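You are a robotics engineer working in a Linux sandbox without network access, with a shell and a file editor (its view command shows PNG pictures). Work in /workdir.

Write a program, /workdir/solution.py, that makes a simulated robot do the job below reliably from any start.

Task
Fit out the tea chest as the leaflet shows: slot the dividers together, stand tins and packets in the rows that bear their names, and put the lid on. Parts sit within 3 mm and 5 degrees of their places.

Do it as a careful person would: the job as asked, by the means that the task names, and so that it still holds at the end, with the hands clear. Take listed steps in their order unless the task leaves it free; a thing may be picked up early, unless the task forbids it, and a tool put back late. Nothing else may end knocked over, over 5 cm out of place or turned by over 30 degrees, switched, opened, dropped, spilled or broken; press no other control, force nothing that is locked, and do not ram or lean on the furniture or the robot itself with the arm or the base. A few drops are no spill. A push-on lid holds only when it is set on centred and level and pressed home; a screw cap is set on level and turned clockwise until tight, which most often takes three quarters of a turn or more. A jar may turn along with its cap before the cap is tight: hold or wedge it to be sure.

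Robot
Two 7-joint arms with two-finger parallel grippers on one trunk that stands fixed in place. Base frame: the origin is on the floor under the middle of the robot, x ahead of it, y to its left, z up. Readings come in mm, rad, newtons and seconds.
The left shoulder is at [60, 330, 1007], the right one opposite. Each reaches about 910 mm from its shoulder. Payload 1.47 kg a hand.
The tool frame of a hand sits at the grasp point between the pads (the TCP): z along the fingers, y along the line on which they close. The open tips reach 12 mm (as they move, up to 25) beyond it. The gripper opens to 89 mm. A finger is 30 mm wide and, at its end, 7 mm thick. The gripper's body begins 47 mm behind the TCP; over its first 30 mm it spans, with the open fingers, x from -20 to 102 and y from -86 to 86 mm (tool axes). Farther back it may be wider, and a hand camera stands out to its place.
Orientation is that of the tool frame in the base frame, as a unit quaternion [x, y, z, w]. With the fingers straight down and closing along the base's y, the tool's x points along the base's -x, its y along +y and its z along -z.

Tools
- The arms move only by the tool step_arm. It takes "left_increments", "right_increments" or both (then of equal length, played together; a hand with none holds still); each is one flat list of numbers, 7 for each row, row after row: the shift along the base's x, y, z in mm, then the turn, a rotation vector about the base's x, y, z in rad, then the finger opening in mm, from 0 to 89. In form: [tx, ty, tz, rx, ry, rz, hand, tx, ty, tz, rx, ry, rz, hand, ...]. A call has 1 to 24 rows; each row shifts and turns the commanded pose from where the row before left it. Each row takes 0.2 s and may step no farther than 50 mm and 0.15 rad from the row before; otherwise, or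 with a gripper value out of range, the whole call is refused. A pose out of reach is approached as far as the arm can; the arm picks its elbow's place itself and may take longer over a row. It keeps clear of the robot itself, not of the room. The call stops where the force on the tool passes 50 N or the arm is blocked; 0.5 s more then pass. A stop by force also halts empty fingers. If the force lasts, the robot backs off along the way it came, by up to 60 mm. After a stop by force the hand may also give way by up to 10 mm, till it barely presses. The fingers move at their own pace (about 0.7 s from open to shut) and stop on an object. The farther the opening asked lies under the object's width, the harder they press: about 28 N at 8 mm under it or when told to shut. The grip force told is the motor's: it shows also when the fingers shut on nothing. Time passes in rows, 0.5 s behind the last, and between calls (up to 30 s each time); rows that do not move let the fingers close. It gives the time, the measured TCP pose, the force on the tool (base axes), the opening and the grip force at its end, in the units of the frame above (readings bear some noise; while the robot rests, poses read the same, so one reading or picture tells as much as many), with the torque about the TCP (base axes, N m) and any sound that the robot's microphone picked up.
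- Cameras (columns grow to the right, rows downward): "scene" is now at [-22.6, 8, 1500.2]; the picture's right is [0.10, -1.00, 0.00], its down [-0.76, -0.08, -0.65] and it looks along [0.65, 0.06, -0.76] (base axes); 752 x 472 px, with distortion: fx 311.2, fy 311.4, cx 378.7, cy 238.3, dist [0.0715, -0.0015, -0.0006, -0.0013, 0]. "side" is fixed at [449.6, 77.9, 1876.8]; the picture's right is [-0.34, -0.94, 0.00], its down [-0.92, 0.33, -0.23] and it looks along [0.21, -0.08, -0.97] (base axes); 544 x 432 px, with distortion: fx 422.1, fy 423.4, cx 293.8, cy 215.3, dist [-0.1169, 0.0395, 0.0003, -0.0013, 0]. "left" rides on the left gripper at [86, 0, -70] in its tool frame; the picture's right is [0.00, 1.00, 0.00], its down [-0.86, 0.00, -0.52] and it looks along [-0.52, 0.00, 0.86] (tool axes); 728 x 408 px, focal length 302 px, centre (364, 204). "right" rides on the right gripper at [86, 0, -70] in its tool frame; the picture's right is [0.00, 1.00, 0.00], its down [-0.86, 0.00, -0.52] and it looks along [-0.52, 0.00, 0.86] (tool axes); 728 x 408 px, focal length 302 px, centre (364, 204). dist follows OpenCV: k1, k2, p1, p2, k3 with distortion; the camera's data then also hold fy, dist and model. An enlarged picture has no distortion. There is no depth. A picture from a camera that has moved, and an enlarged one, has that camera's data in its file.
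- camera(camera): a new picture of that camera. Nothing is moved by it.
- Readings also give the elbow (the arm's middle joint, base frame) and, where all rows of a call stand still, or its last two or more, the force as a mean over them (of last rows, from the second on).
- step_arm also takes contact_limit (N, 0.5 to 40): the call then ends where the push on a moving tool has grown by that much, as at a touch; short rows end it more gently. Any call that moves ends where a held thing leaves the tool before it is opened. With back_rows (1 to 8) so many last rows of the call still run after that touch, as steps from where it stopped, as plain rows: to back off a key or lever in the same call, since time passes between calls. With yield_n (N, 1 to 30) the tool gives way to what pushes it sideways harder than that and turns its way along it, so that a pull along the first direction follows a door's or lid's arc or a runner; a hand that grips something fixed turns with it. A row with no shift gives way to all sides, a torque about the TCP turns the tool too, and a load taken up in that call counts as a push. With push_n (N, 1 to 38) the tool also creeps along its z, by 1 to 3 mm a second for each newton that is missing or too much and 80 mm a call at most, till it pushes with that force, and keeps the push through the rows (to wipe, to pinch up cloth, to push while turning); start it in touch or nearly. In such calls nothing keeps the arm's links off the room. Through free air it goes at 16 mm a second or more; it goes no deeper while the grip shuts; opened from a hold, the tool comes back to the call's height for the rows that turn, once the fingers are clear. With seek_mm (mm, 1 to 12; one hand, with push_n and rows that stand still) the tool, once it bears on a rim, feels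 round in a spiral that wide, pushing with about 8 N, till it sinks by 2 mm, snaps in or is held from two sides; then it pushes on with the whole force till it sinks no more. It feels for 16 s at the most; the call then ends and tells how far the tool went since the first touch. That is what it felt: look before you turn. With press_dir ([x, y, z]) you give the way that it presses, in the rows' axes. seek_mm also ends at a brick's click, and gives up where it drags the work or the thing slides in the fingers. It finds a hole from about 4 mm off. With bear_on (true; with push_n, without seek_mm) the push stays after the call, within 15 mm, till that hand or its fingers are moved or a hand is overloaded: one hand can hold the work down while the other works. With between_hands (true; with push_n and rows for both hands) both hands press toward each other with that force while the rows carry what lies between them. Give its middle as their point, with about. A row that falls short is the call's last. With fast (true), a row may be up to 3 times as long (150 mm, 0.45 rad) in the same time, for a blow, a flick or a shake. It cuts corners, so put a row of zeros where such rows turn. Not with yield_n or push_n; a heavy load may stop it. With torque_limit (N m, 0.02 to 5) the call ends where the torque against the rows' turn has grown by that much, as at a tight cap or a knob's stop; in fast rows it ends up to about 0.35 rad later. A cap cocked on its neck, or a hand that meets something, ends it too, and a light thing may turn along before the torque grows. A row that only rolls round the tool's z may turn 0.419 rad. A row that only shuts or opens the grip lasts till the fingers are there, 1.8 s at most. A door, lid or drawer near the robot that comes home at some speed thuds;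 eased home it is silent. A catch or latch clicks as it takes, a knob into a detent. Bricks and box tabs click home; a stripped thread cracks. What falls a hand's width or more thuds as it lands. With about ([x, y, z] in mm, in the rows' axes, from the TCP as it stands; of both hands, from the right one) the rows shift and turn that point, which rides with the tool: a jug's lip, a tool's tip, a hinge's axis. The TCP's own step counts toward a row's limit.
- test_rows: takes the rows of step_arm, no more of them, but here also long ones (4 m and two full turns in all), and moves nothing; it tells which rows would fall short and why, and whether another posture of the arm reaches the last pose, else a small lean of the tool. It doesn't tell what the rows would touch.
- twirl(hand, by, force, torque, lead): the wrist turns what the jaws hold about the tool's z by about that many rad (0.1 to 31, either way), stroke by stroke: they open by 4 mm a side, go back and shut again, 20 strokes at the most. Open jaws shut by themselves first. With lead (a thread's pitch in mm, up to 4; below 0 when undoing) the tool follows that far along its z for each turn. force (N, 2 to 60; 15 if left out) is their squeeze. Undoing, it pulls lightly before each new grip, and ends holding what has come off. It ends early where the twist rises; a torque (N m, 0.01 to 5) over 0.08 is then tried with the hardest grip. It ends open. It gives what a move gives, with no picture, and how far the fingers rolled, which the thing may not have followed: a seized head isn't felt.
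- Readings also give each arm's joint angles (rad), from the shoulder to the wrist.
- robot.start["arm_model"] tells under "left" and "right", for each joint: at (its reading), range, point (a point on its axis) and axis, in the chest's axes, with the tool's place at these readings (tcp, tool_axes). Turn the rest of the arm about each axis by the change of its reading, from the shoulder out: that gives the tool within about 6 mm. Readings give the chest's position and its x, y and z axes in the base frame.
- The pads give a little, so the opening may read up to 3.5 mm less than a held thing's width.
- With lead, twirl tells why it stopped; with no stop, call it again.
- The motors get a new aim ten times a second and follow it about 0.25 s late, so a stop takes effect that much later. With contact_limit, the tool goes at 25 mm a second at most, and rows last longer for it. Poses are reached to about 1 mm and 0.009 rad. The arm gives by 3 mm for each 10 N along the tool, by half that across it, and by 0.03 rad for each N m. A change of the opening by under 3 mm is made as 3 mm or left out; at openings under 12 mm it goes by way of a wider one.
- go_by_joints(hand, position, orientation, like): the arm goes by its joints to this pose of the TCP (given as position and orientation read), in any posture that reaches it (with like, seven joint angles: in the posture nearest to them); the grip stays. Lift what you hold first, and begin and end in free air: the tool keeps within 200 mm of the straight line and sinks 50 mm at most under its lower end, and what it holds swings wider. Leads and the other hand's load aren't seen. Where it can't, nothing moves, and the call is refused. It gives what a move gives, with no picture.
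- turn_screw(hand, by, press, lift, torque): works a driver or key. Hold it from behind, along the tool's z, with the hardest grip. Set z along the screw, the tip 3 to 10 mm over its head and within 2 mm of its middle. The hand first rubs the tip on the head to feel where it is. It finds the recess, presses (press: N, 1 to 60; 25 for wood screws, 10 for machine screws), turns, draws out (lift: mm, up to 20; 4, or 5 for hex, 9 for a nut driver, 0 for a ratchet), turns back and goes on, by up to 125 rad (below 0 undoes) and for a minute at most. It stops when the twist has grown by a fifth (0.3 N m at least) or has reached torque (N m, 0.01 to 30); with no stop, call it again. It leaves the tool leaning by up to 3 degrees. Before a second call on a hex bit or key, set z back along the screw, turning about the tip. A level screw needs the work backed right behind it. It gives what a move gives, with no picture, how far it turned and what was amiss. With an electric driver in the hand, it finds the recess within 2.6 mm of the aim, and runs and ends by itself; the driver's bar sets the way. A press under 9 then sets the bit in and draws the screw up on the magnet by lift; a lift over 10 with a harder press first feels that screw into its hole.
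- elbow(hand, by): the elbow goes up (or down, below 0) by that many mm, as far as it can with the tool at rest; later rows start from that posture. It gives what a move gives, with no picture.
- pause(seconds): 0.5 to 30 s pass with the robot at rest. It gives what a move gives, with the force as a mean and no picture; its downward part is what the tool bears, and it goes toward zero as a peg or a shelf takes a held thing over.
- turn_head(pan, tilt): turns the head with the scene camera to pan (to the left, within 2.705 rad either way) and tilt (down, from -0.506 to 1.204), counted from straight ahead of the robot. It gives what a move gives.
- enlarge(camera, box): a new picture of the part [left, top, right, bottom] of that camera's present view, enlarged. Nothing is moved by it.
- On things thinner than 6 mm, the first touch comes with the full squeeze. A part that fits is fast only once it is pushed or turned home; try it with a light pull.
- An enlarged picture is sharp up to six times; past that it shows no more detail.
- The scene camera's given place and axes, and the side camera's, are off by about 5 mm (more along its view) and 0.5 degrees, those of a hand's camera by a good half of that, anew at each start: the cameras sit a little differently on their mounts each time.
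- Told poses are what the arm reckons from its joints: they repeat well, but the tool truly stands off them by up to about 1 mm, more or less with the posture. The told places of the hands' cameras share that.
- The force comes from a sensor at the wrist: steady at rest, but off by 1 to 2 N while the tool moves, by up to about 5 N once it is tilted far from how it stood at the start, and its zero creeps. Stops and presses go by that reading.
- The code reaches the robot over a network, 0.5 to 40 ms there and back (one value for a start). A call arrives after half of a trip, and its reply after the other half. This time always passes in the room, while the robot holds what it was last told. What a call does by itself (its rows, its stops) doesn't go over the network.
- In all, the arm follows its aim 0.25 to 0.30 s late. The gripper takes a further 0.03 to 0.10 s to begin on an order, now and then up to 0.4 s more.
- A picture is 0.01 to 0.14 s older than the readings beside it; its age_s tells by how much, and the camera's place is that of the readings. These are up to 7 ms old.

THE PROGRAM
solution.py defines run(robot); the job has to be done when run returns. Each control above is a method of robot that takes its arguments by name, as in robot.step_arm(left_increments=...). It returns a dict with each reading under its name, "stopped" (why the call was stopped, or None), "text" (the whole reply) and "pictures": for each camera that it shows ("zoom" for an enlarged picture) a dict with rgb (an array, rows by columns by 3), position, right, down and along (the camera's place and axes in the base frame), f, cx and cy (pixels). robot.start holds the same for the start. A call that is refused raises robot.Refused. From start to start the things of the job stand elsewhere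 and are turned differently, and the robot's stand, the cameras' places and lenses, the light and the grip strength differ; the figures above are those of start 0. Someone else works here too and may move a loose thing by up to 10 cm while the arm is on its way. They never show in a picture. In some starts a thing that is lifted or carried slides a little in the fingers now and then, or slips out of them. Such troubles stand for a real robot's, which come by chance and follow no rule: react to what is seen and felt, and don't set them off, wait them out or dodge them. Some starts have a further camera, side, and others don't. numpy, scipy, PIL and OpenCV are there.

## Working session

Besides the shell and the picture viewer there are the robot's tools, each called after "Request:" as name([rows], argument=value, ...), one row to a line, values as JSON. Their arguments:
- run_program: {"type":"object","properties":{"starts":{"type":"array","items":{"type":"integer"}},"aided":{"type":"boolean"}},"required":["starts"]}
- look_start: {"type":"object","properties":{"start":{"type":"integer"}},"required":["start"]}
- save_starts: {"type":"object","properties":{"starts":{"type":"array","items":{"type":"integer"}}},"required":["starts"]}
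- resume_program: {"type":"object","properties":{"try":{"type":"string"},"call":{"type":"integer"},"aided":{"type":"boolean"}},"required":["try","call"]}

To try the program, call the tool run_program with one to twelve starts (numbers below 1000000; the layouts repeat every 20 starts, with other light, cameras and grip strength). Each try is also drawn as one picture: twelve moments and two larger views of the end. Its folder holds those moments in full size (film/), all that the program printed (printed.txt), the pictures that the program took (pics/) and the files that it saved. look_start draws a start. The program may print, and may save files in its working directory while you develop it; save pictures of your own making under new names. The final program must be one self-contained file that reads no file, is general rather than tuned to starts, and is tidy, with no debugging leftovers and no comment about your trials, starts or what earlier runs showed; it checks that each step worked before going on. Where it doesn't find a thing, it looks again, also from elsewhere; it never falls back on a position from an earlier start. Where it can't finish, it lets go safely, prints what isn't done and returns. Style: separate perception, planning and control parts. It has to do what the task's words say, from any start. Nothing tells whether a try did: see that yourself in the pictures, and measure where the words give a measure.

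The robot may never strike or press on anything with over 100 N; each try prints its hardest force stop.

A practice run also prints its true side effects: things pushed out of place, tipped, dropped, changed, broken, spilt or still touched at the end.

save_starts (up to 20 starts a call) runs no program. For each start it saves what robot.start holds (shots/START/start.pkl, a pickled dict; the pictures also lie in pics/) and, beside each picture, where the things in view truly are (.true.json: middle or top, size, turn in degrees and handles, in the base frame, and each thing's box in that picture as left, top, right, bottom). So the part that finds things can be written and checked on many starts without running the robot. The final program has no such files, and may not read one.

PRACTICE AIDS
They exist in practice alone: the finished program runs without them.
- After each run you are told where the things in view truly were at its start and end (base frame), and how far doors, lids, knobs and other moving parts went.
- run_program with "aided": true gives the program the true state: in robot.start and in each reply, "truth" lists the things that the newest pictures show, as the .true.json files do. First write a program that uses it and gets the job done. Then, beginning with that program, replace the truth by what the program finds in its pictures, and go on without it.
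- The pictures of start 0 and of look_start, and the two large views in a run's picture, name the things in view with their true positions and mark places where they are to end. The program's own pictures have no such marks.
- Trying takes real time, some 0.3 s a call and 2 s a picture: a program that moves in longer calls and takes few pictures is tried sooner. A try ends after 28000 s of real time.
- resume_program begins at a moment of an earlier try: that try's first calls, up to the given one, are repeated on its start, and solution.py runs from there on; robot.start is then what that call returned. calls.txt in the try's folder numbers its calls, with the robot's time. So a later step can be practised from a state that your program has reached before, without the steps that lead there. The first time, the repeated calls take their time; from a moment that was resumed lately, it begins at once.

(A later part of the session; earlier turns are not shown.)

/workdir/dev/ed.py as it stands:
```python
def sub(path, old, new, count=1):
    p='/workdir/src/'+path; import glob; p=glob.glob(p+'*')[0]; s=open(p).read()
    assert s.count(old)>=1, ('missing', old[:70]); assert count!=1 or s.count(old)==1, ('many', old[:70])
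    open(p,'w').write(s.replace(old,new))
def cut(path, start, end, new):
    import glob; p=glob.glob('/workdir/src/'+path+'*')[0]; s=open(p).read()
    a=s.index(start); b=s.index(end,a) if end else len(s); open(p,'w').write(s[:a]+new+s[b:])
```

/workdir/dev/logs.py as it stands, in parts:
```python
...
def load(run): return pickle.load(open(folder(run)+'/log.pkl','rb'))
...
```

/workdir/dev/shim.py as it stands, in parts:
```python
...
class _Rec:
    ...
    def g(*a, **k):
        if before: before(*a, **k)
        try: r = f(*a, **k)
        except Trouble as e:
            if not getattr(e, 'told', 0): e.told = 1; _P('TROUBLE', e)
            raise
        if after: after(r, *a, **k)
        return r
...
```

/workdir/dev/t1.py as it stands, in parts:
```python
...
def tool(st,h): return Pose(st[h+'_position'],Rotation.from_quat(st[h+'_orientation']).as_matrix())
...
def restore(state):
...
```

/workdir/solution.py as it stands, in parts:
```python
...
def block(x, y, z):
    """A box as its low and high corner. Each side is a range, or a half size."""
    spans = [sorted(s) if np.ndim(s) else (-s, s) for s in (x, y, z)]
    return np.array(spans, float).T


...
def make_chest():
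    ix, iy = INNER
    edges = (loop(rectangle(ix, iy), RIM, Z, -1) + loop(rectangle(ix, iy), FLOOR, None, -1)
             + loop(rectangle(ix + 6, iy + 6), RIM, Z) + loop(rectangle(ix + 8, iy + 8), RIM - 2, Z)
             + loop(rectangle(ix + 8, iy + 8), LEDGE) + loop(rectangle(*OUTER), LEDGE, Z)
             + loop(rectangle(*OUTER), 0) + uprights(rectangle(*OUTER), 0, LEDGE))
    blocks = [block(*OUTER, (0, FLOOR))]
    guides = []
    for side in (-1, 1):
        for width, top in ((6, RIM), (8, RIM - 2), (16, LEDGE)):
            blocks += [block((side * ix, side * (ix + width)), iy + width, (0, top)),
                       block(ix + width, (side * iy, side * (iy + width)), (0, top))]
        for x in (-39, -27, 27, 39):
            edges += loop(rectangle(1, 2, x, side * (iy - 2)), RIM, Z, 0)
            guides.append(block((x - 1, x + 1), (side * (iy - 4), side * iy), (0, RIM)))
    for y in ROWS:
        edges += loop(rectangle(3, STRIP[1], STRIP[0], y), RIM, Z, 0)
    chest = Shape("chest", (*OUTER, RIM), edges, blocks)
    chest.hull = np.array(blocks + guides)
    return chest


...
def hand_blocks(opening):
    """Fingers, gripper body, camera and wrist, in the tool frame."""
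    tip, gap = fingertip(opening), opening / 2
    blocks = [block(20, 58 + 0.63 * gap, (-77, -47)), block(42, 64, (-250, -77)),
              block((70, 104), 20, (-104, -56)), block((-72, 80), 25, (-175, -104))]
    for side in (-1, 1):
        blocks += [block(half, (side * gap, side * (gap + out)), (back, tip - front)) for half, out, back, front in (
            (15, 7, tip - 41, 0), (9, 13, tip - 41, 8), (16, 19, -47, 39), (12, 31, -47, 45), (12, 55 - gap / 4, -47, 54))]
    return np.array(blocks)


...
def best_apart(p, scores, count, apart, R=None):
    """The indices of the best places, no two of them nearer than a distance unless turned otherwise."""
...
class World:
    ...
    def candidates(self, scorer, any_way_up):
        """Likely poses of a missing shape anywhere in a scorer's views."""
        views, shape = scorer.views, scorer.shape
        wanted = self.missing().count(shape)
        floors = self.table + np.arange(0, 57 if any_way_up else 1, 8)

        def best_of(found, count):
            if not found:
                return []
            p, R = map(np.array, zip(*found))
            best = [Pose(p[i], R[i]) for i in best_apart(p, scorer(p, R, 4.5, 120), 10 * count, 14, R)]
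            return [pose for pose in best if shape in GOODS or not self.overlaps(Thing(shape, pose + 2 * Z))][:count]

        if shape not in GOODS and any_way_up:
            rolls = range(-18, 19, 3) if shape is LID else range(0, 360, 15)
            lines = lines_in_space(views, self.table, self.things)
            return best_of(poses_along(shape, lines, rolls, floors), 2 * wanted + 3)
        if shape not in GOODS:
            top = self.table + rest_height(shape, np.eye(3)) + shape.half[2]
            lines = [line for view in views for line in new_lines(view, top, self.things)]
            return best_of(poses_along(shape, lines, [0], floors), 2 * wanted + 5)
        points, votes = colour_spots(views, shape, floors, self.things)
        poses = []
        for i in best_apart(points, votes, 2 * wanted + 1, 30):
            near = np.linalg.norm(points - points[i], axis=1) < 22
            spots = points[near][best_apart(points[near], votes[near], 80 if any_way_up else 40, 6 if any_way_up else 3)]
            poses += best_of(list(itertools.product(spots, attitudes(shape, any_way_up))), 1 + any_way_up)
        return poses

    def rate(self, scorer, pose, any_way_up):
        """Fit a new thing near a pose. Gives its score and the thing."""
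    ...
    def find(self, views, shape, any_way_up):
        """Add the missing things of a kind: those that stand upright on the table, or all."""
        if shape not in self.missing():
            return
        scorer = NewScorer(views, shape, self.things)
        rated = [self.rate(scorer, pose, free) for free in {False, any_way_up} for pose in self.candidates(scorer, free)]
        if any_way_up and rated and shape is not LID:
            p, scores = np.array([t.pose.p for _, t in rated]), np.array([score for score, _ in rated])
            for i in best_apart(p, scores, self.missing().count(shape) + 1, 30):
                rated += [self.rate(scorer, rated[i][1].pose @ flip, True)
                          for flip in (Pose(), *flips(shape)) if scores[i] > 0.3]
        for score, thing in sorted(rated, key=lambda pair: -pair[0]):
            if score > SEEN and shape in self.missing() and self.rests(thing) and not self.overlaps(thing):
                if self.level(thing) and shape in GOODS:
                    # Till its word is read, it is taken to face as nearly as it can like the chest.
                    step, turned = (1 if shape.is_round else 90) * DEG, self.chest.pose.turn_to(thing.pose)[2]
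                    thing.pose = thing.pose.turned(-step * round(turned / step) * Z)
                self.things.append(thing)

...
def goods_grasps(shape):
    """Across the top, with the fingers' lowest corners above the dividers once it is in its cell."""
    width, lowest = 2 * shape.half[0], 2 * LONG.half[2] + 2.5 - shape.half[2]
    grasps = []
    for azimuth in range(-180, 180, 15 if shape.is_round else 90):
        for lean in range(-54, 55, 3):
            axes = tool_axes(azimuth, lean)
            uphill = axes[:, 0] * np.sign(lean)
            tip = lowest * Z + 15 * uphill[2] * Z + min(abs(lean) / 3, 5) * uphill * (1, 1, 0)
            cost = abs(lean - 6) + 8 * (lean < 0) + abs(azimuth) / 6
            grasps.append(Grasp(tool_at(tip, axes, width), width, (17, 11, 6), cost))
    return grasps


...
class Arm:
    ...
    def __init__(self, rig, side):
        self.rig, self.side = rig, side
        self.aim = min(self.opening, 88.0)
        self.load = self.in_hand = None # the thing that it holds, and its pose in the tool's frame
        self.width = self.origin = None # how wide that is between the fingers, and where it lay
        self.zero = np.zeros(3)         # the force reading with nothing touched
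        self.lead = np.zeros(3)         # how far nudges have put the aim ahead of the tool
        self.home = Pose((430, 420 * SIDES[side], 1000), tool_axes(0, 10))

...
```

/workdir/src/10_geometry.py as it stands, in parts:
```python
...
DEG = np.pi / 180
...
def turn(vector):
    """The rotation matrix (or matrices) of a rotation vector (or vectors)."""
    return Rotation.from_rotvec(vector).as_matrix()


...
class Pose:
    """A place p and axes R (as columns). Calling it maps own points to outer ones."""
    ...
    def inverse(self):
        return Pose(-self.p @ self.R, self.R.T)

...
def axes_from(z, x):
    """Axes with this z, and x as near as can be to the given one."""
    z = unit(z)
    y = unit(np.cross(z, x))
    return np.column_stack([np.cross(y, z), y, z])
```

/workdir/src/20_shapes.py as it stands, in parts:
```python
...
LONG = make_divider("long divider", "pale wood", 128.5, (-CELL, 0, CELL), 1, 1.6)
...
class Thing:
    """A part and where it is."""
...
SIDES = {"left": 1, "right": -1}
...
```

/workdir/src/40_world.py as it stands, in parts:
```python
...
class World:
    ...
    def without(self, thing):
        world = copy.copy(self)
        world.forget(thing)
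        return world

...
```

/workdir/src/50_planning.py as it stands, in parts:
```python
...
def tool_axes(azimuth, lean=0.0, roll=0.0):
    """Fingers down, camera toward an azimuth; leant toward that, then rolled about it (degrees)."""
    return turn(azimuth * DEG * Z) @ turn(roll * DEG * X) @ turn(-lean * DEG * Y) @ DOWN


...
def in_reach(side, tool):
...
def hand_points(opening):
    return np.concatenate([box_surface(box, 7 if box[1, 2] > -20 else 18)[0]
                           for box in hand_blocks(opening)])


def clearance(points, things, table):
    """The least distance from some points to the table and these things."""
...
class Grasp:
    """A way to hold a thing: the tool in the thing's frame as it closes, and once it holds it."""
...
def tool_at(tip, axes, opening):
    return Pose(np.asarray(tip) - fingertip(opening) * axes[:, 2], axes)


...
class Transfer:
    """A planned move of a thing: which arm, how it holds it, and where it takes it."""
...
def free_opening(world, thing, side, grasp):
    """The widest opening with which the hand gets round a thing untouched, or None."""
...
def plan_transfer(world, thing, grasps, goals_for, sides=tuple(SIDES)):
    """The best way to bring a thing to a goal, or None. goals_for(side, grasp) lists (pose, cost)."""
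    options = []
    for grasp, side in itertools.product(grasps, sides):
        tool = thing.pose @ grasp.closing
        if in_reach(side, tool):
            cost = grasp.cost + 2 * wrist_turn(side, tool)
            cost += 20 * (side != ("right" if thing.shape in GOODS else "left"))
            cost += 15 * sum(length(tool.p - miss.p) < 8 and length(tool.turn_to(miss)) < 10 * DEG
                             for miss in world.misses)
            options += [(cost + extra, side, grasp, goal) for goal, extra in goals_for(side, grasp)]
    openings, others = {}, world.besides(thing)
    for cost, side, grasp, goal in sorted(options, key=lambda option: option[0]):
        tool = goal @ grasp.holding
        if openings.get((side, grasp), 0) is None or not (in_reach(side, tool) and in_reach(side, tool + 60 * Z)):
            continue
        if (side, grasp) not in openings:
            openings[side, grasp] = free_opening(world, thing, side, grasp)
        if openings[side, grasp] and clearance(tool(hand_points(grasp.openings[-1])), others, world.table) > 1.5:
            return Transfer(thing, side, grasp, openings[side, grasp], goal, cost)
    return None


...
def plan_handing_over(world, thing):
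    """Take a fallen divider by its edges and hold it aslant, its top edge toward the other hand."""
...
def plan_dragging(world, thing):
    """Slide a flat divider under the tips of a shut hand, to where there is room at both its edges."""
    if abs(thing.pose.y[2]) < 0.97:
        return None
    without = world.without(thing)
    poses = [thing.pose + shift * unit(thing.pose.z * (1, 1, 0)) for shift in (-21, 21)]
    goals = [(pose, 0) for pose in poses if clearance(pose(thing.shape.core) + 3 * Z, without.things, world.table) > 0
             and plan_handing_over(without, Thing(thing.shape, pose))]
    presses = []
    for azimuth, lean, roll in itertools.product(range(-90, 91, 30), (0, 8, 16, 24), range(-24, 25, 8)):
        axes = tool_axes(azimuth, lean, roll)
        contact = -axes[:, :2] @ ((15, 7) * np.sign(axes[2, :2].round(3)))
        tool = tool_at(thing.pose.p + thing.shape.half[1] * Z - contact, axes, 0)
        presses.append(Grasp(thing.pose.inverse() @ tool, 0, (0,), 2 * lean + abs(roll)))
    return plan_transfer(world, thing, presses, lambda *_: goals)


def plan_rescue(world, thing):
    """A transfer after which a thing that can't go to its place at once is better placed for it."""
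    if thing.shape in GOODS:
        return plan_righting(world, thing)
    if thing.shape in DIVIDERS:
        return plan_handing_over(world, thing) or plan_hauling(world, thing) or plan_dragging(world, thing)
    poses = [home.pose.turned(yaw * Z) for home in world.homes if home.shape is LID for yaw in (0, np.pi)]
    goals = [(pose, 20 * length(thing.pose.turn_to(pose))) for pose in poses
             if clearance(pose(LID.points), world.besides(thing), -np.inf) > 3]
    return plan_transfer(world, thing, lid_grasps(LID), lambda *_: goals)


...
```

```bash
cd /workdir && cat > /tmp/t.py <<'EOF'
exec(open('/workdir/dev/t1.py').read())
log=load('033_start161'); st=None
for l in log[:112]:
    if not isinstance(l[2],str): st=l[2].get('state',st)
W,m=restore(st)
x=turn(91.9*DEG*Z)@X; t=Thing(LONG,Pose((746.9,40,739.3),axes_from(np.cross(Z,x),x))); W.things.append(t)
print(t.pose.R)
wo=W.without(t)
for shift in (-21,21,15,25):
    pose=t.pose+shift*t.pose.z
    t0=time.time()
    c=clearance(pose(t.shape.core)+3*Z,wo.things,W.table); print(shift,pose.p,c, c>0 and plan_handing_over(wo,Thing(LONG,pose)),time.time()-t0)
t0=time.time();p=plan_dragging(W,t); print(p and (type(p),p.side,p.cost,p.tool.p,p.tool.z,p.tool.x),time.time()-t0)
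EOF
python3 /tmp/t.py
```

```text
[[-0.03 -0.   -1.  ]
 [ 1.    0.   -0.03]
 [ 0.   -1.    0.  ]]
-21 [767.89  40.7  739.3 ] -3.867406608533855 False 0.0018837451934814453
21 [725.91  39.3  739.3 ] 4.104018130720318 <__main__.Transfer object at 0x7fe89db8cec0> 16.828767776489258
15 [731.91  39.5  739.3 ] 4.103949207135868 None 4.549932956695557
25 [721.91  39.17 739.3 ] 4.104064079776618 <__main__.Transfer object at 0x7fe89db3b250> 0.7417328357696533
None 1.2734179496765137
```

```bash
cd /workdir && cat >> /tmp/t.py <<'EOF'
thing=t
for azimuth, lean, roll in itertools.product(range(-90, 91, 45), (0, 16), (-16,0,16)):
        axes = tool_axes(azimuth, lean, roll)
        contact = -axes[:, :2] @ ((15, 7) * np.sign(axes[2, :2].round(3)))
        tool = tool_at(thing.pose.p + thing.shape.half[1] * Z - contact, axes, 0)
        print(azimuth,lean,roll,[in_reach(s,tool) for s in SIDES],round(clearance(tool(hand_points(0)),wo.things,W.table),1),tool(hand_points(0))[:,2].min())
EOF
python3 /tmp/t.py | tail -30
```

```text
-90 0 -16 [False, False] 6.1 742.3
-90 0 0 [False, False] 5.5 742.3
-90 0 16 [True, False] 1.4 742.3
-90 16 -16 [False, False] 6.1 742.3
-90 16 0 [False, False] 5.5 742.3000000000001
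-90 16 16 [True, False] 1.8 742.3
-45 0 -16 [False, False] 3.9 742.3
-45 0 0 [False, False] 2.9 742.3
-45 0 16 [False, False] -1.6 742.3
-45 16 -16 [False, False] -3.5 742.3
-45 16 0 [True, False] -2.8 742.3000000000001
-45 16 16 [True, True] -3.0 742.3
0 0 -16 [False, False] 3.5 742.3
0 0 0 [False, False] 3.5 742.3
0 0 16 [False, False] 3.5 742.3
0 16 -16 [True, False] -3.4 742.3
0 16 0 [True, False] -3.4 742.3000000000001
0 16 16 [False, True] -3.4 742.3
45 0 -16 [True, False] -1.7 742.3
45 0 0 [False, False] 2.9 742.3
45 0 16 [False, False] 3.9 742.3
45 16 -16 [True, True] -2.9 742.3
45 16 0 [False, False] -2.8 742.3000000000001
45 16 16 [False, False] -3.6 742.3
90 0 -16 [True, False] 1.4 742.3
90 0 0 [False, False] 5.5 742.3
90 0 16 [False, False] 6.1 742.3
90 16 -16 [True, True] 1.8 742.3
90 16 0 [False, False] 5.4 742.3000000000001
90 16 16 [False, False] 6.1 742.3
```

```bash
cd /workdir && cat > /tmp/e3.py <<'EOF'
exec(open('/workdir/dev/ed.py').read())
cut('50','    presses = []\n','def plan_rescue','''    presses, face = [], thing.pose + thing.shape.half[1] * Z
    for azimuth, lean, roll, aside in itertools.product((-90, 0, 90), (0, 8, 16, 24), range(-24, 25, 8), (0, -6, 6)):
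        axes = tool_axes(azimuth, lean, roll)
        corner = -axes[:, :2] @ ((15, 7) * np.sign(axes[2, :2].round(3)))
        tool = tool_at(face(aside * Z) - corner, axes, 0)
        presses.append(Grasp(thing.pose.inverse() @ tool, 0, (0,), 2 * lean + abs(roll) + abs(aside)))
    return plan_transfer(world, thing, presses, lambda *_: goals)


''')
EOF
python3 /tmp/e3.py && python3 /tmp/t.py | sed -n 8p; ./rs 033_start161 111 "job.step_back()"
```

```text
None 1.3521568775177002
2501 solution.py
```

```bash
cd /workdir && sed -i '/^thing=t/,$d' /tmp/t.py && cat >> /tmp/t.py <<'EOF'
thing=t; face = thing.pose + thing.shape.half[1] * Z; goal=t.pose+21*t.pose.z
for azimuth, lean, roll, aside in itertools.product((-90, 0, 90), (0, 16), (-16,16), (0, 6)):
        axes = tool_axes(azimuth, lean, roll)
        corner = -axes[:, :2] @ ((15, 7) * np.sign(axes[2, :2].round(3)))
        tool = tool_at(face(aside * Z) - corner, axes, 0); g=Grasp(thing.pose.inverse() @ tool, 0, (0,), 0)
        print(azimuth,lean,roll,aside,[in_reach(s,tool) for s in SIDES],round(clearance(tool(hand_points(0)),wo.things,W.table),1),free_opening(W,t,'left',g),round(clearance((goal@g.holding)(hand_points(0)),wo.things,W.table),1))
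EOF
python3 /tmp/t.py | tail -24
```

```text
-90 0 -16 0 [False, False] 6.1 None 6.1
-90 0 -16 6 [False, False] 6.1 None 6.1
-90 0 16 0 [True, False] 1.4 None 6.1
-90 0 16 6 [True, False] 6.1 0 6.1
-90 16 -16 0 [False, False] 6.1 None 6.1
-90 16 -16 6 [False, False] 6.1 None 6.1
-90 16 16 0 [True, False] 1.8 None 6.1
-90 16 16 6 [True, False] 6.1 0 6.1
0 0 -16 0 [False, False] 3.5 None 6.1
0 0 -16 6 [False, False] 6.1 0 6.1
0 0 16 0 [False, False] 3.5 None 6.1
0 0 16 6 [False, False] 6.1 None 6.1
0 16 -16 0 [True, False] -3.4 None 6.1
0 16 -16 6 [True, False] -3.6 None 6.1
0 16 16 0 [False, True] -3.4 None 6.1
0 16 16 6 [False, True] -3.6 None 6.1
90 0 -16 0 [True, False] 1.4 None 6.1
90 0 -16 6 [True, False] 6.1 0 6.1
90 0 16 0 [False, False] 6.1 None 6.1
90 0 16 6 [False, False] 6.1 None 6.1
90 16 -16 0 [True, True] 1.8 None 6.1
90 16 -16 6 [True, True] 6.1 0 6.1
90 16 16 0 [False, False] 6.1 None 6.1
90 16 16 6 [False, False] 6.1 None 6.1
```

```bash
cd /workdir && cat > /tmp/e3.py <<'EOF'
exec(open('/workdir/dev/ed.py').read())
sub('50','''        if openings[side, grasp] and clearance(tool(hand_points(grasp.openings[-1])), others, world.table) > 1.5:
            return Transfer(thing, side, grasp, openings[side, grasp], goal, cost)''','''        opening = openings[side, grasp]
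        if opening is not None and clearance(tool(hand_points(grasp.openings[-1])), others, world.table) > 1.5:
            return Transfer(thing, side, grasp, opening, goal, cost)''')
EOF
python3 /tmp/e3.py && python3 /tmp/t.py | sed -n 8p; ./rs 033_start161 111 "job.step_back()"
```

```text
(<class '__main__.Transfer'>, 'left', 16.33955086247488, array([744.44,  39.8 , 767.46]), array([ 0.14,  0.  , -0.99]), array([ 0., -1.,  0.])) 0.7035553455352783
2502 solution.py
```

Request:
resume_program(try="033_start161", call=205, aided=true)

```text
start 161: the program ran to its end; ended at 1370 s after 521 calls; force stops 0; side effects: none; picture: runs/035_start161/film.png
truly, at the start (base frame, mm): milk tin middle [769.0, -160.0, 752.0], turned -90.0 degrees; milk tin middle [684.0, -312.0, 752.0], turned -90.0 degrees; milk tin middle [599.0, -160.0, 752.0], turned -90.0 degrees; cocoa tin middle [769.0, -236.0, 754.0], turned -90.0 degrees; cocoa tin middle [684.0, -388.0, 754.0], turned -90.0 degrees; cocoa tin middle [599.0, -236.0, 754.0], turned -90.0 degrees; tea packet middle [769.0, -312.0, 753.0], turned -90.0 degrees; tea packet middle [684.0, -160.0, 753.0], turned -90.0 degrees; tea packet middle [599.0, -312.0, 753.0], turned -90.0 degrees; sugar packet middle [769.0, -388.0, 753.0], turned -90.0 degrees; sugar packet middle [684.0, -236.0, 753.0], turned -90.0 degrees; sugar packet middle [599.0, -388.0, 753.0], turned -90.0 degrees; long divider middle [819.0, 40.0, 742.0], turned -90.0 degrees; long divider middle [859.0, 40.0, 742.0], turned -90.0 degrees; short divider middle [558.0, 345.0, 742.0], turned -90.0 degrees; short divider middle [594.0, 345.0, 742.0], turned -90.0 degrees
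truly, at the end (base frame, mm): milk tin middle [671.0, 139.0, 760.0], turned -90.0 degrees; milk tin middle [604.0, 139.0, 760.0], turned -90.0 degrees; milk tin middle [736.0, 138.0, 760.0], turned -89.0 degrees; cocoa tin middle [737.0, 72.0, 762.0], turned -90.0 degrees; cocoa tin middle [604.0, 73.0, 762.0], turned -89.0 degrees; cocoa tin middle [670.0, 72.0, 762.0], turned -90.0 degrees; tea packet middle [604.0, 6.0, 761.0], turned -90.0 degrees; tea packet middle [737.0, 7.0, 761.0], turned -90.0 degrees; tea packet middle [670.0, 6.0, 761.0], turned -90.0 degrees; sugar packet middle [603.0, -59.0, 761.0], turned -90.0 degrees; sugar packet middle [736.0, -59.0, 761.0], turned -91.0 degrees; sugar packet middle [669.0, -59.0, 761.0], turned -90.0 degrees; long divider middle [637.0, 39.0, 750.0], turned 90.0 degrees; long divider middle [703.0, 39.0, 750.0], turned 90.0 degrees; short divider middle [670.0, 39.0, 750.0], turned 180.0 degrees; short divider middle [670.0, -26.0, 750.0], turned 180.0 degrees
Looking again: the fingers missed the long divider.
Looking again: the tea packet is not where it was.
The tea chest is fitted out.
calls 522 pics 124 cpu 342 sim 1369.5
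```

```bash
cd /workdir; ./nt 035_start161 14 75 | grep -v "track.*n[39] " | cut -c1-170 | head -70
```

```text
[17] FOUND long divider [746.9 40. 739.3] yaw 91.9 up [-88.1 -1.9] Z -0.00 | [0.1 0. -0.3] yaw -88.0 tilt 90
[17] SURVEYED missing [] cpu 75
[17] PLAN long divider [746.9 40. 739.3] yaw 91.9 up [-88.1 -1.9] Z -0.00 left cost 16 w 0 op 0 toolz [13.9 0. -99. ] -> rescue [725.9 39.3 739.3] yaw 91.9 up [-88.1 -1.9
[18] l t471 n17 [313.6 -380.1 -224.4] -> [743.9 39.9 777.7] F [-0.5 -0.3 0.3] op 0.0 
[19] track chest n1 0.75 [669.1 38.8 728.2] yaw 0.1 up [-0. -0.] d [-0.2 -0.9 -0.1] [0. -0. 0.] 
[20] track long d n2 0.86 [746.5 39.2 739.2] yaw 92.0 up [-88. -2.] Z -0.00 d [0.1 -0.1 0.2] [1.2 -0.1 -0.1] | [0.5 0.8 -0.2] yaw -88.0 tilt 90
[20] approach True
[21] l t474 n1 [0.1 -0.9 -6.3] -> [742.6 40.1 768.4] F [-0.4 0. 0.5] op 0.0 
[22] l t475 n4 [0. 0. -10.] -> [743.7 39.1 767. ] F [-0.3 0.1 0.8] op 0.0 TOUCH 
[23] l t476 n1 [0. 0. -2.] -> [743.9 38.9 767. ] F [-0.8 0.3 2.8] op 0.0 
[24] l t476 n1 [0. 0. -2.] -> [744.3 38.8 767.2] F [0.5 -0.4 4.1] op 0.0 
[25] l t479 n8 [-20.6 0.1 0. ] -> [724.7 39.2 767. ] F [2. -0.1 4.1] op 0.0 
[26] l t480 n2 [1.6 0. 14. ] -> [723.5 39.4 776.5] F [0.1 -0.4 0. ] op 0.0 
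[27] l t482 n6 [-41.2 18.1 131.8] -> [683.1 57.7 909.5] F [0. 0. 0.1] op 0.0 
[28] SURVEY
[43] FOUND long divider [726.2 39.9 739.5] yaw 88.7 up [-88.7 1.3] Z -0.00 | [-0.2 0.1 -0.5] yaw -91.0 tilt 90
[43] SURVEYED missing [] cpu 175
[43] FILLED long divider misfit 18.0
[43] PLAN long divider [726.2 39.9 739.5] yaw 88.7 up [-88.7 1.3] Z -0.00 left cost 26 w 28.0 op 44 toolz [-0.3 -13.9 -99. ] -> rescue [599.2 39.7 863.5] yaw 180.0 up [0.
[44] l t538 n17 [297.2 -304.4 -224.1] -> [729.7 115. 778.1] F [-0.5 0.3 2.9] op 44.5 
[45] track chest n1 0.71 [669.5 38.7 728.1] yaw 0.1 up [-0. -0.] d [0.3 -1. -0.1] [-0. -0. 0.1] 
[46] track long d n2 0.67 [726.4 38.9 739.2] yaw 88.8 up [-88.8 1.2] Z -0.00 d [-0. 0.2 0.1] [1.4 -0. -0.1] | [-0.4 1.1 -0.2] yaw -91.0 tilt 90
[46] approach True
[47] l t539 n1 [-1.7 -1.2 -2.6] -> [729.5 114.8 778.2] F [-0.5 1.7 6.1] op 44.5 
[48] l t541 n3 [-1.5 -2.3 -14.4] -> [731.2 114.3 777.4] F [-0.1 -0.2 0.6] op 44.5 TOUCH 
[49] l t541 n1 [-3.2 -0.5 -1.9] -> [729.8 114.6 778.1] F [1. 0.3 2.9] op 44.5 
[49] TROUBLE the fingers missed the long divider
[50] l t544 n6 [-42.8 13.8 130.2] -> [684.8 128. 904.6] F [0. -0.5 0.2] op 44.1 
[51] SURVEY
[66] FOUND long divider [726.4 39.9 739.3] yaw 88.7 up [-88.7 1.3] Z -0.00 | [-0.4 0.1 -0.3] yaw -91.0 tilt 90
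[66] SURVEYED missing [] cpu 250
[66] PLAN long divider [726.4 39.9 739.3] yaw 88.7 up [-88.7 1.3] Z -0.00 left cost 43 w 28.0 op 44 toolz [-0.3 -13.9 -99. ] -> rescue [599.4 39.7 863.3] yaw 180.0 up [0.
[67] l t599 n17 [297.8 -305.5 -224.4] -> [728.6 114.3 777.1] F [0.1 0. -0.1] op 44.1 
[68] track chest n1 0.70 [669. 39.3 728.5] yaw -0.0 up [-0. -0.] d [-0.4 -0.4 0.3] [-0. 0. -0.1] 
[69] track long d n2 0.70 [726. 39.5 739.7] yaw 88.6 up [-88.6 1.4] Z -0.00 d [0. -0. -0.1] [1.5 0.1 0.1] | [-0. 0.5 -0.7] yaw -91.0 tilt 90
[69] approach True
[70] l t602 n1 [-0.7 -0. -1.1] -> [727.3 114.3 774.8] F [-0.4 0. 0.1] op 44.1 
[71] l t603 n3 [0.6 -1.3 -10.5] -> [728. 112.9 764.2] F [0.1 -0.3 0.3] op 44.1 
[72] l t604 n1 [0. 0. 0.] -> [728.1 112.9 764.1] F [-0.1 0.3 0.2] op 28.1 
[73] l t605 n3 [0. 0. 4.] -> [728. 112.9 767.5] F [-0.6 0.3 -0.7] op 28.1 [726. 39.5 742.9] yaw 88.6 up [-88.6 1.4] Z 0.00 | [-0. 0.5 -0.9] yaw -91.0 tilt 90
[74] l t606 n3 [-0.1 0. 4. ] -> [728. 112.9 771.9] F [0. 0.3 -0.1] op 28.1 [726.1 39.5 747.4] yaw 88.6 up [-88.6 1.4] Z -0.00 | [-0.1 0.5 -0.4] yaw -91.0 tilt 90
[75] l t608 n3 [0. 0. 4.] -> [727.9 113. 775.6] F [-0.1 0. -0.6] op 28.1 [725.9 39.6 751. ] yaw 88.6 up [-88.6 1.4] Z 0.00 | [0.1 0.4 -1. ] yaw -91.0 tilt 90
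```

```bash
cd /workdir && ./mk final && cat src/00_head.py && awk 'length>120{print FILENAME": "FNR": "length}' src/*.py; python3 - <<'EOF'
import ast,re,collections
s=open('/workdir/solution.py').read(); t=ast.parse(s)
names=collections.Counter(re.findall(r'[A-Za-z_]\w*',s))
for n in ast.walk(t):
    if isinstance(n,(ast.FunctionDef,ast.ClassDef)) and names[n.name]<2: print('unused',n.name)
    if isinstance(n,ast.Name) and isinstance(n.ctx,ast.Store) and names[n.id]<2: print('unused var',n.id,n.lineno)
    if isinstance(n,ast.Attribute) and isinstance(n.ctx,ast.Store) and names[n.attr]<2: print('unused attr',n.attr,n.lineno)
for f in ast.walk(t):
    if isinstance(f,ast.FunctionDef):
        st={n.id for n in ast.walk(f) if isinstance(n,ast.Name) and isinstance(n.ctx,ast.Store)}|{a.arg for a in f.args.args}
        ld={n.id for n in ast.walk(f) if isinstance(n,ast.Name) and isinstance(n.ctx,ast.Load)}
        if st-ld-{'_','self'}: print(f.name,st-ld-{'_','self'})
EOF
grep -nE "open\(|truth|print\(|import " solution.py
```

```text
2423 solution.py
"""Fit out the tea chest: two long and three short dividers, twelve tins and packets, the lid.

Parts of this file: geometry, shapes, perception, planning, control, and the job itself.
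Lengths are in mm, forces in N, angles in rad unless a name or a comment says degrees.
"""
import contextlib
import copy
import functools
import itertools

import cv2
import numpy as np
from scipy.spatial.transform import Rotation

src/20_shapes.py: 237: 123
src/40_world.py: 442: 121
src/40_world.py: 461: 121
src/50_planning.py: 191: 121
unused __matmul__
unused __add__
6:import contextlib
7:import copy
8:import functools
9:import itertools
11:import cv2
12:import numpy as np
13:from scipy.spatial.transform import Rotation
2406:                print(f"Looking again: {trouble}.")
2418:        print(f"Stopped: {trouble}.")
2421:        print("The tea chest is fitted out.")
2423:        print(f"Not in place: {', '.join(left) or 'any of the parts'}.")
```

```bash
cd /workdir && cat src/30_vision.py
```

```text
# ======================================================================================
# Perception I: fitting shapes to pictures
# ======================================================================================

ORIENTATIONS = 12               # bins for the direction of an edge in a picture
CHROMA = 2.0                    # how much more an edge in colour counts than one in brightness
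GRAZE = 0.2                     # the sine of the flattest angle at which a face's edges are used


def ray_entry(eye, rays, solids, shrink=0.0):
    """For each ray, the multiple of it at which it first enters one of the solids."""
    first = np.full(len(rays), np.inf)
    directions = unit(rays)
    for pose, blocks in solids:
        low, high = blocks[:, 0].min(0), blocks[:, 1].max(0)
        to_middle = pose((low + high) / 2) - eye
        aside = to_middle @ to_middle - np.maximum(directions @ to_middle, 0) ** 2
        near = np.flatnonzero(aside < length(high - low) ** 2 / 4)
        if not len(near):
            continue
        origin, slope = pose.local(eye), 1 / (rays[near] @ pose.R + 1e-12)
        enter, leave = -np.inf, np.inf
        for k in range(3):
            a = np.outer(blocks[:, 0, k] + shrink - origin[k], slope[:, k])
            b = np.outer(blocks[:, 1, k] - shrink - origin[k], slope[:, k])
            enter, leave = np.maximum(enter, np.minimum(a, b)), np.minimum(leave, np.maximum(a, b))
        enter = np.where((enter < leave) & (enter > 0), enter, np.inf).min(0)
        first[near] = np.minimum(first[near], enter)
    return first


class Slack:
    """An unknown small motion, shift then turn, with the spread (mm, degrees) it may have."""

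    def __init__(self, shift, turning):
        self.sigma = np.r_[np.broadcast_to(shift, 3), np.broadcast_to(turning, 3) * DEG] + 1e-6
        self.value = np.zeros(6)

    def set(self, value):
        self.value = value


class Mount(Slack):
    """How a camera differs from its data: a small motion, and gains that undo its colour cast."""

    gains = np.ones(3, np.float32)


class Guess(Slack):
    """A thing's pose as a motion from a prior pose, along the given axes (else the base's).

    Riders are things that move along with it.
    """

    def __init__(self, thing, shift, turning, axes=None, about=None, riders=()):
        super().__init__(shift, turning)
        self.thing, self.prior = thing, thing.pose
        self.axes = np.eye(3) if axes is None else axes
        self.about = thing.pose.p if about is None else about
        self.riders = {rider: thing.pose.inverse() @ rider.pose for rider in riders}

    def poses(self, values):
        R = turn(values[:, 3:] @ self.axes.T)
        p = self.about + R @ (self.prior.p - self.about) + values[:, :3] @ self.axes.T
        return p, R @ self.prior.R

    def set(self, value):
        self.value = value
        p, R = self.poses(value[None])
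        self.thing.pose = Pose(p[0], R[0])
        for rider, local in self.riders.items():
            rider.pose = self.thing.pose @ local


class View:
    """A picture with its camera. The mount corrects the camera, the slack this picture alone."""

    def __init__(self, picture, mount, robot_solids):
        self.rgb = np.ascontiguousarray(picture["rgb"], np.uint8)
        self.size = np.array(self.rgb.shape[1::-1])
        self.f, self.centre = picture["f"], np.array([picture["cx"], picture["cy"]])
        axes = np.column_stack([picture["right"], picture["down"], picture["along"]])
        self.told = Pose(picture["position"], Rotation.from_matrix(axes).as_matrix())
        self.mount, self.slack, self.robot_solids = mount, Slack(0, 0), robot_solids
        self.image = cv2.GaussianBlur(self.rgb.astype(np.float32), (0, 0), 0.7)
        self.glare = self.rgb.max(2) > 248      # too bright to show a colour
        self._masks = {}

    @property
    def pose(self):
        motion = self.mount.value + self.slack.value
        return self.told @ Pose(motion[:3], turn(motion[3:]))

    def move_to(self, pose):
        motion = self.told.inverse() @ pose
        self.slack.value = np.r_[motion.p, turn_of(motion.R)] - self.mount.value

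    def fix(self):
        """Keep the camera where it is now."""
        pose, self.slack = self.pose, Slack(0, 0)
        self.told = pose @ self.pose.inverse() @ self.told

    def pixels(self, seen):
        return self.centre + self.f * seen[..., :2] / np.maximum(seen[..., 2:], 1e-3)

    def project(self, points):
        return self.pixels(self.pose.local(points))

    def rays(self, pixels):
        flat = (np.asarray(pixels, float) - self.centre) / self.f
        return np.concatenate([flat, np.ones_like(flat[..., :1])], -1) @ self.pose.R.T

    def on_plane(self, pixels, z):
        eye, rays = self.pose.p, self.rays(pixels)
        return eye + rays * ((z - eye[2]) / rays[..., 2:])

    def inside(self, pixels, margin=4):
        return ((pixels > margin) & (pixels < self.size - margin)).all(-1)

    def sample(self, image, pixels):
        at = (pixels - 0.5).astype(np.float32)
        return cv2.remap(image, at[..., 0], at[..., 1], cv2.INTER_LINEAR,
                         borderMode=cv2.BORDER_REPLICATE)

    def mask(self, colour):
        if colour not in self._masks:
            hsv = cv2.cvtColor(self.image * self.mount.gains / 255, cv2.COLOR_RGB2HSV)
            hue, tolerance, saturation = COLOURS[colour]
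            self._masks[colour] = ((abs((hsv[..., 0] - hue + 180) % 360 - 180) < tolerance)
                                   & (hsv[..., 1] > saturation) & (hsv[..., 2] > 0.08))
        return self._masks[colour]

    def distances(self):
        """For each direction, each pixel's distance to the nearest edge that runs that way."""
        smooth = cv2.GaussianBlur(self.image, (0, 0), 0.7)
        grey = smooth.mean(2, keepdims=True)
        smooth, gain = grey + CHROMA * (smooth - grey), 1 / (0.5 + grey / 200)
        gx, gy = (cv2.Sobel(smooth, -1, *d) * gain for d in ((1, 0), (0, 1)))
        xx, yy, xy = ((a * b).sum(2) for a, b in ((gx, gx), (gy, gy), (gx, gy)))
        across, strength = 0.5 * np.arctan2(2 * xy, xx - yy), np.sqrt(xx + yy)
        least = max(26.0, 2.6 * float(np.median(strength)))
        edges = cv2.Canny((strength * np.cos(across)).astype(np.int16),
                          (strength * np.sin(across)).astype(np.int16),
                          least, 1.7 * least, L2gradient=True) > 0
        bins = (across + np.pi / 2) * ORIENTATIONS / np.pi
        gap = [abs((bins - k + ORIENTATIONS / 2) % ORIENTATIONS - ORIENTATIONS / 2)
               for k in range(ORIENTATIONS)]
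        return np.array([cv2.distanceTransform(np.uint8(~(edges & (g < 1.1))), cv2.DIST_L2, 3) for g in gap])

    def lines(self):
        """The picture's straight edges, as pairs of pixels."""
        lines = cv2.createLineSegmentDetector().detect(cv2.cvtColor(self.rgb, cv2.COLOR_RGB2GRAY))[0]
        return np.zeros((0, 2, 2)) if lines is None else lines.reshape(-1, 2, 2) + 0.5

    def look_up(self, depth, seen, shown):
        """The row and column of points in the camera's frame, and which of them nothing hides."""
        pixels = self.pixels(seen)
        shown = shown & self.inside(pixels) & (seen[..., 2] > 20)
        u, v = (np.where(shown, pixels[..., k], 0).astype(int) for k in (0, 1))
        return v, u, shown & (depth[v, u] > seen[..., 2] - 3)

    def edge_match(self, depth, seen, along, shown, tolerance):
        """How many such points lie on edges that run along these ways, and how many show."""
        v, u, shown = self.look_up(depth, seen, shown)
        du, dv = (along[..., k] * seen[..., 2] - seen[..., k] * along[..., 2] for k in (0, 1))
        bins = np.rint(np.arctan2(dv, du) * (ORIENTATIONS / np.pi)).astype(int) % ORIENTATIONS
        reach = np.maximum(tolerance * self.f / np.maximum(seen[..., 2], 20), 1.5) + 0.7
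        match = np.clip(1.3 * (1 - self.distances[bins, v, u] / reach), 0, 1)
        return np.array([(match * shown).sum(-1), shown.sum(-1)])

    def depth_map(self, solids, step=4):
        """The depth at which each pixel meets the robot or one of these solids."""
        grid = np.stack(np.meshgrid(*(np.arange(step / 2, n + step, step) for n in self.size)), -1)
        depth = ray_entry(self.pose.p, self.rays(grid.reshape(-1, 2)), solids + self.robot_solids)
        return depth.reshape(grid.shape[:2]).repeat(step, 0).repeat(step, 1)

    def blank_edges(self, depth, thing):
        """Mark the pixels along a thing's visible edges as hidden in a depth map."""
        shape, pose = thing.shape, thing.pose
        shown = self.look_up(depth, self.pose.local(pose(shape.points)), facing(shape, pose.local(self.pose.p)))[2]
        ends = self.project(pose(shape.points[shown, None] + shape.along[shown, None] * [[-3], [3]]))
        cv2.polylines(depth, np.int32(ends), False, 0, 2)

    def edge_offsets(self, pixels, normals, window):
        """How far along each normal the nearest strong edge lies, and its strength."""
        steps = np.arange(-np.ceil(window.max()) - 1, np.ceil(window.max()) + 1.01, 0.5)
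        across = pixels[:, None] + steps[:, None] * normals[:, None]
        tangents = normals[:, None, ::-1] * (-1, 1)
        profile = sum(self.sample(self.image, across + k * tangents) for k in (-1.5, 0, 1.5)) / 3
        slope = np.linalg.norm(profile[:, 2:] - profile[:, :-2], axis=2)
        before, here, after, steps = slope[:, :-2], slope[:, 1:-1], slope[:, 2:], steps[2:-2]
        peak = (here > before) & (here >= after) & (abs(steps) <= window[:, None])
        merit = peak * here * np.exp(-0.5 * (steps / (0.6 * window[:, None])) ** 2)
        best = np.arange(len(pixels)), merit.argmax(1)
        bend = np.minimum(before[best] - 2 * here[best] + after[best], -1e-6)
        offsets = steps[best[1]] + 0.25 * (before[best] - after[best]) / bend
        return np.where(peak[best], offsets, 0), peak[best] * here[best]


def facing(shape, eyes, count=None):
    """Which edge points show from eyes given in the shape's frame, and not just at a graze."""
    points = shape.points[:count]
    first, second = (eyes @ n.T - (points * n).sum(1) for n in (shape.normal[:count], shape.other[:count]))
    graze = GRAZE * np.linalg.norm(eyes, axis=-1, keepdims=True)
    return np.where(shape.smooth[:count], first * second < 0, np.maximum(first, second) > graze)


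def agreement(view, depth, shape, p, R, tolerance, count=300):
    """For poses p, R: how well the edges, and the colour, match; and how many points show."""
    camera = view.pose
    R, p = np.float32(camera.R.T @ R), np.float32(camera.local(p))
    eyes = -np.einsum("ni,nij->nj", p, R)

    def turned(vectors):
        return np.float32(vectors) @ R.transpose(0, 2, 1)

    sums = np.zeros((4, len(p)))
    sums[:2] = view.edge_match(depth, turned(shape.points[:count]) + p[:, None],
                               turned(shape.along[:count]), facing(shape, eyes, count), tolerance)
    if shape.colour:
        front = eyes @ shape.skin_normal.T > (shape.skin * shape.skin_normal).sum(1) + 30
        v, u, shown = view.look_up(depth, turned(shape.skin) + p[:, None], front)
        coloured = view.mask(shape.colour)[v, u] & shown
        sums[2:] = coloured.sum(1), (coloured | shown & ~view.glare[v, u]).sum(1)
    return sums


class Scorer:
    """Rates poses of a shape against some views, with other things in the way."""

    doubt = 6                   # so many edge points are taken to have missed

    def __init__(self, views, shape, others):
        self.views, self.shape = views, shape
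        self.depths = [view.depth_map([thing.solid for thing in others]) for view in views]

    def sums(self, p, R, tolerance, count=300):
        return np.concatenate([
            sum(agreement(view, depth, self.shape, p[i:i + 1000], R[i:i + 1000], tolerance, count)
                for view, depth in zip(self.views, self.depths))
            for i in range(0, len(p), 1000)], 1)

    def __call__(self, p, R, tolerance, count=300):
        edges, shown, colour, skin = self.sums(p, R, tolerance, count)
        score = edges / (shown + 0.1 * min(count, len(self.shape.points)))
        return (score + colour / (skin + 4)) / 2 if self.shape.colour else score

    def counts(self, pose):
        return self.sums(pose.p[None], pose.R[None], 1.0, 900)[:, 0]

    def of(self, pose, more_counts=0):
        """The share of a pose's visible edges that the pictures bear out, if its colour shows."""
        edges, shown, colour, skin = self.counts(pose) + more_counts
        return float(edges / (shown + self.doubt) * min(1, 4 * (colour + 3) / (skin + 12)))


class NewScorer(Scorer):
    """For a thing that is not known yet: the edges of known things don't count, and it takes more."""

    doubt = 20

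    def __init__(self, views, shape, others):
        super().__init__(views, shape, others)
        for (view, depth), other in itertools.product(zip(views, self.depths), others):
            if other.shape not in GOODS:
                view.blank_edges(depth, other)


def search(scorer, guess, draws, keep=12):
    """Set a guess to the best pose within about twice its spread, from coarse to fine."""
    random = np.random.default_rng(1)
    reach = max(guess.sigma[:3].max(), guess.sigma[3:].max() * guess.thing.shape.radius * 0.6)
    best, share = np.zeros((1, 6)), 1.0
    while True:
        tolerance = max(1.0, 0.6 * share * reach)
        values = best[random.integers(len(best), size=draws)]
        values = np.concatenate([best, values + share * guess.sigma * random.normal(size=(draws, 6))])
        score = scorer(*guess.poses(values), min(tolerance, 5.0))
        score -= 0.004 * ((values / guess.sigma) ** 2).sum(1)
        best = values[np.argsort(-score)[:keep]]
        if share * reach < 0.5:
            break
        share, draws = share * 0.55, max(300, draws // 2)
    guess.set(best[0])


def slide_along(scorer, guess):
    """Move a long thing lengthwise to where it fits best. Tells whether that is elsewhere."""
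    values = np.tile(guess.value, (81, 1))
    slides = np.linspace(-20, 20, 81)
    values[:, :3] += np.outer(slides, guess.thing.pose.x @ guess.axes)
    best = np.argmax(scorer(*guess.poses(values), 1.0, 900) - 0.012 * (abs(slides) > 1))
    if abs(slides[best]) > 1:
        guess.set(values[best])
    return abs(slides[best]) > 1


def edge_residuals(view, thing, others, window):
    """Edge points of a thing, their slopes (pixels per mm), offsets (pixels) and weights."""
    shape, pose, camera = thing.shape, thing.pose, view.pose
    points = pose(shape.points)
    seen = camera.local(points)
    use = facing(shape, pose.local(camera.p)) & view.inside(view.pixels(seen)) & (seen[:, 2] > 20)
    solids = [t.solid for t in others if t is not thing or not shape.convex] + view.robot_solids
    use[use] = ray_entry(camera.p, points[use] - camera.p, solids, shrink=0.3) > 1
    if not use.any():
        return None
    points, seen, along = points[use], seen[use], shape.along[use] @ pose.R.T @ camera.R
    across = np.cross(seen, along)
    across /= np.maximum(np.linalg.norm(across[:, :2], axis=1, keepdims=True), 1e-9)
    scale = view.f / seen[:, 2]
    offsets, strength = view.edge_offsets(view.pixels(seen), across[:, :2],
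                                          np.clip(window * scale, 1.6, 12))
    noise = np.hypot(0.25, 0.15 * scale)
    weights = np.clip(strength / 10 - 0.2, 0, 1) / (3 * noise) ** 2
    return points, across @ camera.R.T * scale[:, None], offsets, weights, noise + window * scale / 8


def fit(views, guesses, things, mounts=(), windows=(1.5, 1.2, 0.9, 0.7, 0.6)):
    """Refine the guesses, the views' slack and these camera mounts on the pictures' edges."""
    unknowns = [*guesses, *mounts, *(view.slack for view in views)]
    columns = {id(u): slice(6 * i, 6 * i + 6) for i, u in enumerate(unknowns)}
    sigma = np.concatenate([u.sigma for u in unknowns])
    fitted = [(guess, thing) for guess in guesses for thing in (guess.thing, *guess.riders)
              if thing is guess.thing or thing.seated]

    def motion(slopes, points, centre, axes):
        return np.hstack([slopes @ axes, np.cross(points - centre, slopes) @ axes])

    for window in windows:
        rows = []
        for view, (guess, thing) in itertools.product(views, fitted):
            found = edge_residuals(view, thing, things, window)
            if found is None:
                continue
            points, slopes = found[:2]
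            jacobian = np.zeros((len(points), len(sigma)))
            pivot = guess.about + guess.axes @ guess.value[:3]
            jacobian[:, columns[id(guess)]] = motion(slopes, points, pivot, guess.axes)
            for unknown in (view.slack, view.mount):
                if id(unknown) in columns:
                    jacobian[:, columns[id(unknown)]] = -motion(slopes, points, view.pose.p, view.pose.R)
            rows.append((jacobian * sigma, *found[2:]))
        if not rows:
            return
        jacobian, offsets, weights, usual = map(np.concatenate, zip(*rows))
        so_far = np.concatenate([u.value for u in unknowns]) / sigma
        step = np.zeros(len(sigma))
        for _ in range(4):
            robust = weights / (1 + ((offsets - jacobian @ step) / usual) ** 2)
            weighted = jacobian.T * robust
            step = np.linalg.solve(weighted @ jacobian + np.eye(len(sigma)), weighted @ offsets - so_far)
        for unknown in unknowns:
            unknown.set(unknown.value + (step * sigma)[columns[id(unknown)]])
```

```bash
cd /workdir && cat > /tmp/e3.py <<'EOF'
exec(open('/workdir/dev/ed.py').read())
sub('20','''        blocks += [block(half, (side * gap, side * (gap + out)), (back, tip - front)) for half, out, back, front in (
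            (15, 7, tip - 41, 0), (9, 13, tip - 41, 8), (16, 19, -47, 39), (12, 31, -47, 45), (12, 55 - gap / 4, -47, 54))]''',
'''        blocks += [block(half, (side * gap, side * (gap + out)), (back, tip - front))
                   for half, out, back, front in finger]''')
sub('20','''    for side in (-1, 1):
        blocks += [block(half, (side * gap''','''    finger = ((15, 7, tip - 41, 0), (9, 13, tip - 41, 8), (16, 19, -47, 39),
              (12, 31, -47, 45), (12, 55 - gap / 4, -47, 54))
    for side in (-1, 1):
        blocks += [block(half, (side * gap''')
sub('40','''            spots = points[near][best_apart(points[near], votes[near], 80 if any_way_up else 40, 6 if any_way_up else 3)]''',
'''            count, apart = (80, 6) if any_way_up else (40, 3)
            spots = points[near][best_apart(points[near], votes[near], count, apart)]''')
sub('40','''        rated = [self.rate(scorer, pose, free) for free in {False, any_way_up} for pose in self.candidates(scorer, free)]''',
'''        rated = [self.rate(scorer, pose, free)
                 for free in {False, any_way_up} for pose in self.candidates(scorer, free)]''')
sub('50','''    grasps = []
    for x, face, azimuth, lean in itertools.product((-110, -85, -52, 52, 85, 110), (-1, 1), (0, 180), range(-40, 41, 8)):''',
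'''    grasps, stations = [], (-110, -85, -52, 52, 85, 110)
    for x, face, azimuth, lean in itertools.product(stations, (-1, 1), (0, 180), range(-40, 41, 8)):''')
sub('60','''        self.load = self.in_hand = None # the thing that it holds, and its pose in the tool's frame
        self.width = self.origin = None # how wide that is between the fingers, and where it lay
        self.zero = np.zeros(3)         # the force reading with nothing touched
        self.lead = np.zeros(3)         # how far nudges have put the aim ahead of the tool
''','''        self.load = self.in_hand = None     # the thing that it holds, and its pose in the tool's frame
        self.width = self.origin = None     # how wide that is between the fingers, and where it lay
        self.zero = np.zeros(3)             # the force reading with nothing touched
        self.lead = np.zeros(3)             # how far nudges have put the aim ahead of the tool
''')
sub('00','Parts of this file: geometry, shapes, perception, planning, control, and the job itself.','Parts of this file: geometry, shapes, perception, planning, control, looking, skills, and the job.')
EOF
python3 /tmp/e3.py && ./mk final && awk 'length>120' solution.py | wc -l; cp -r src src_bak5; cp solution.py final_v1.py
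```

```text
2427 solution.py
0
```

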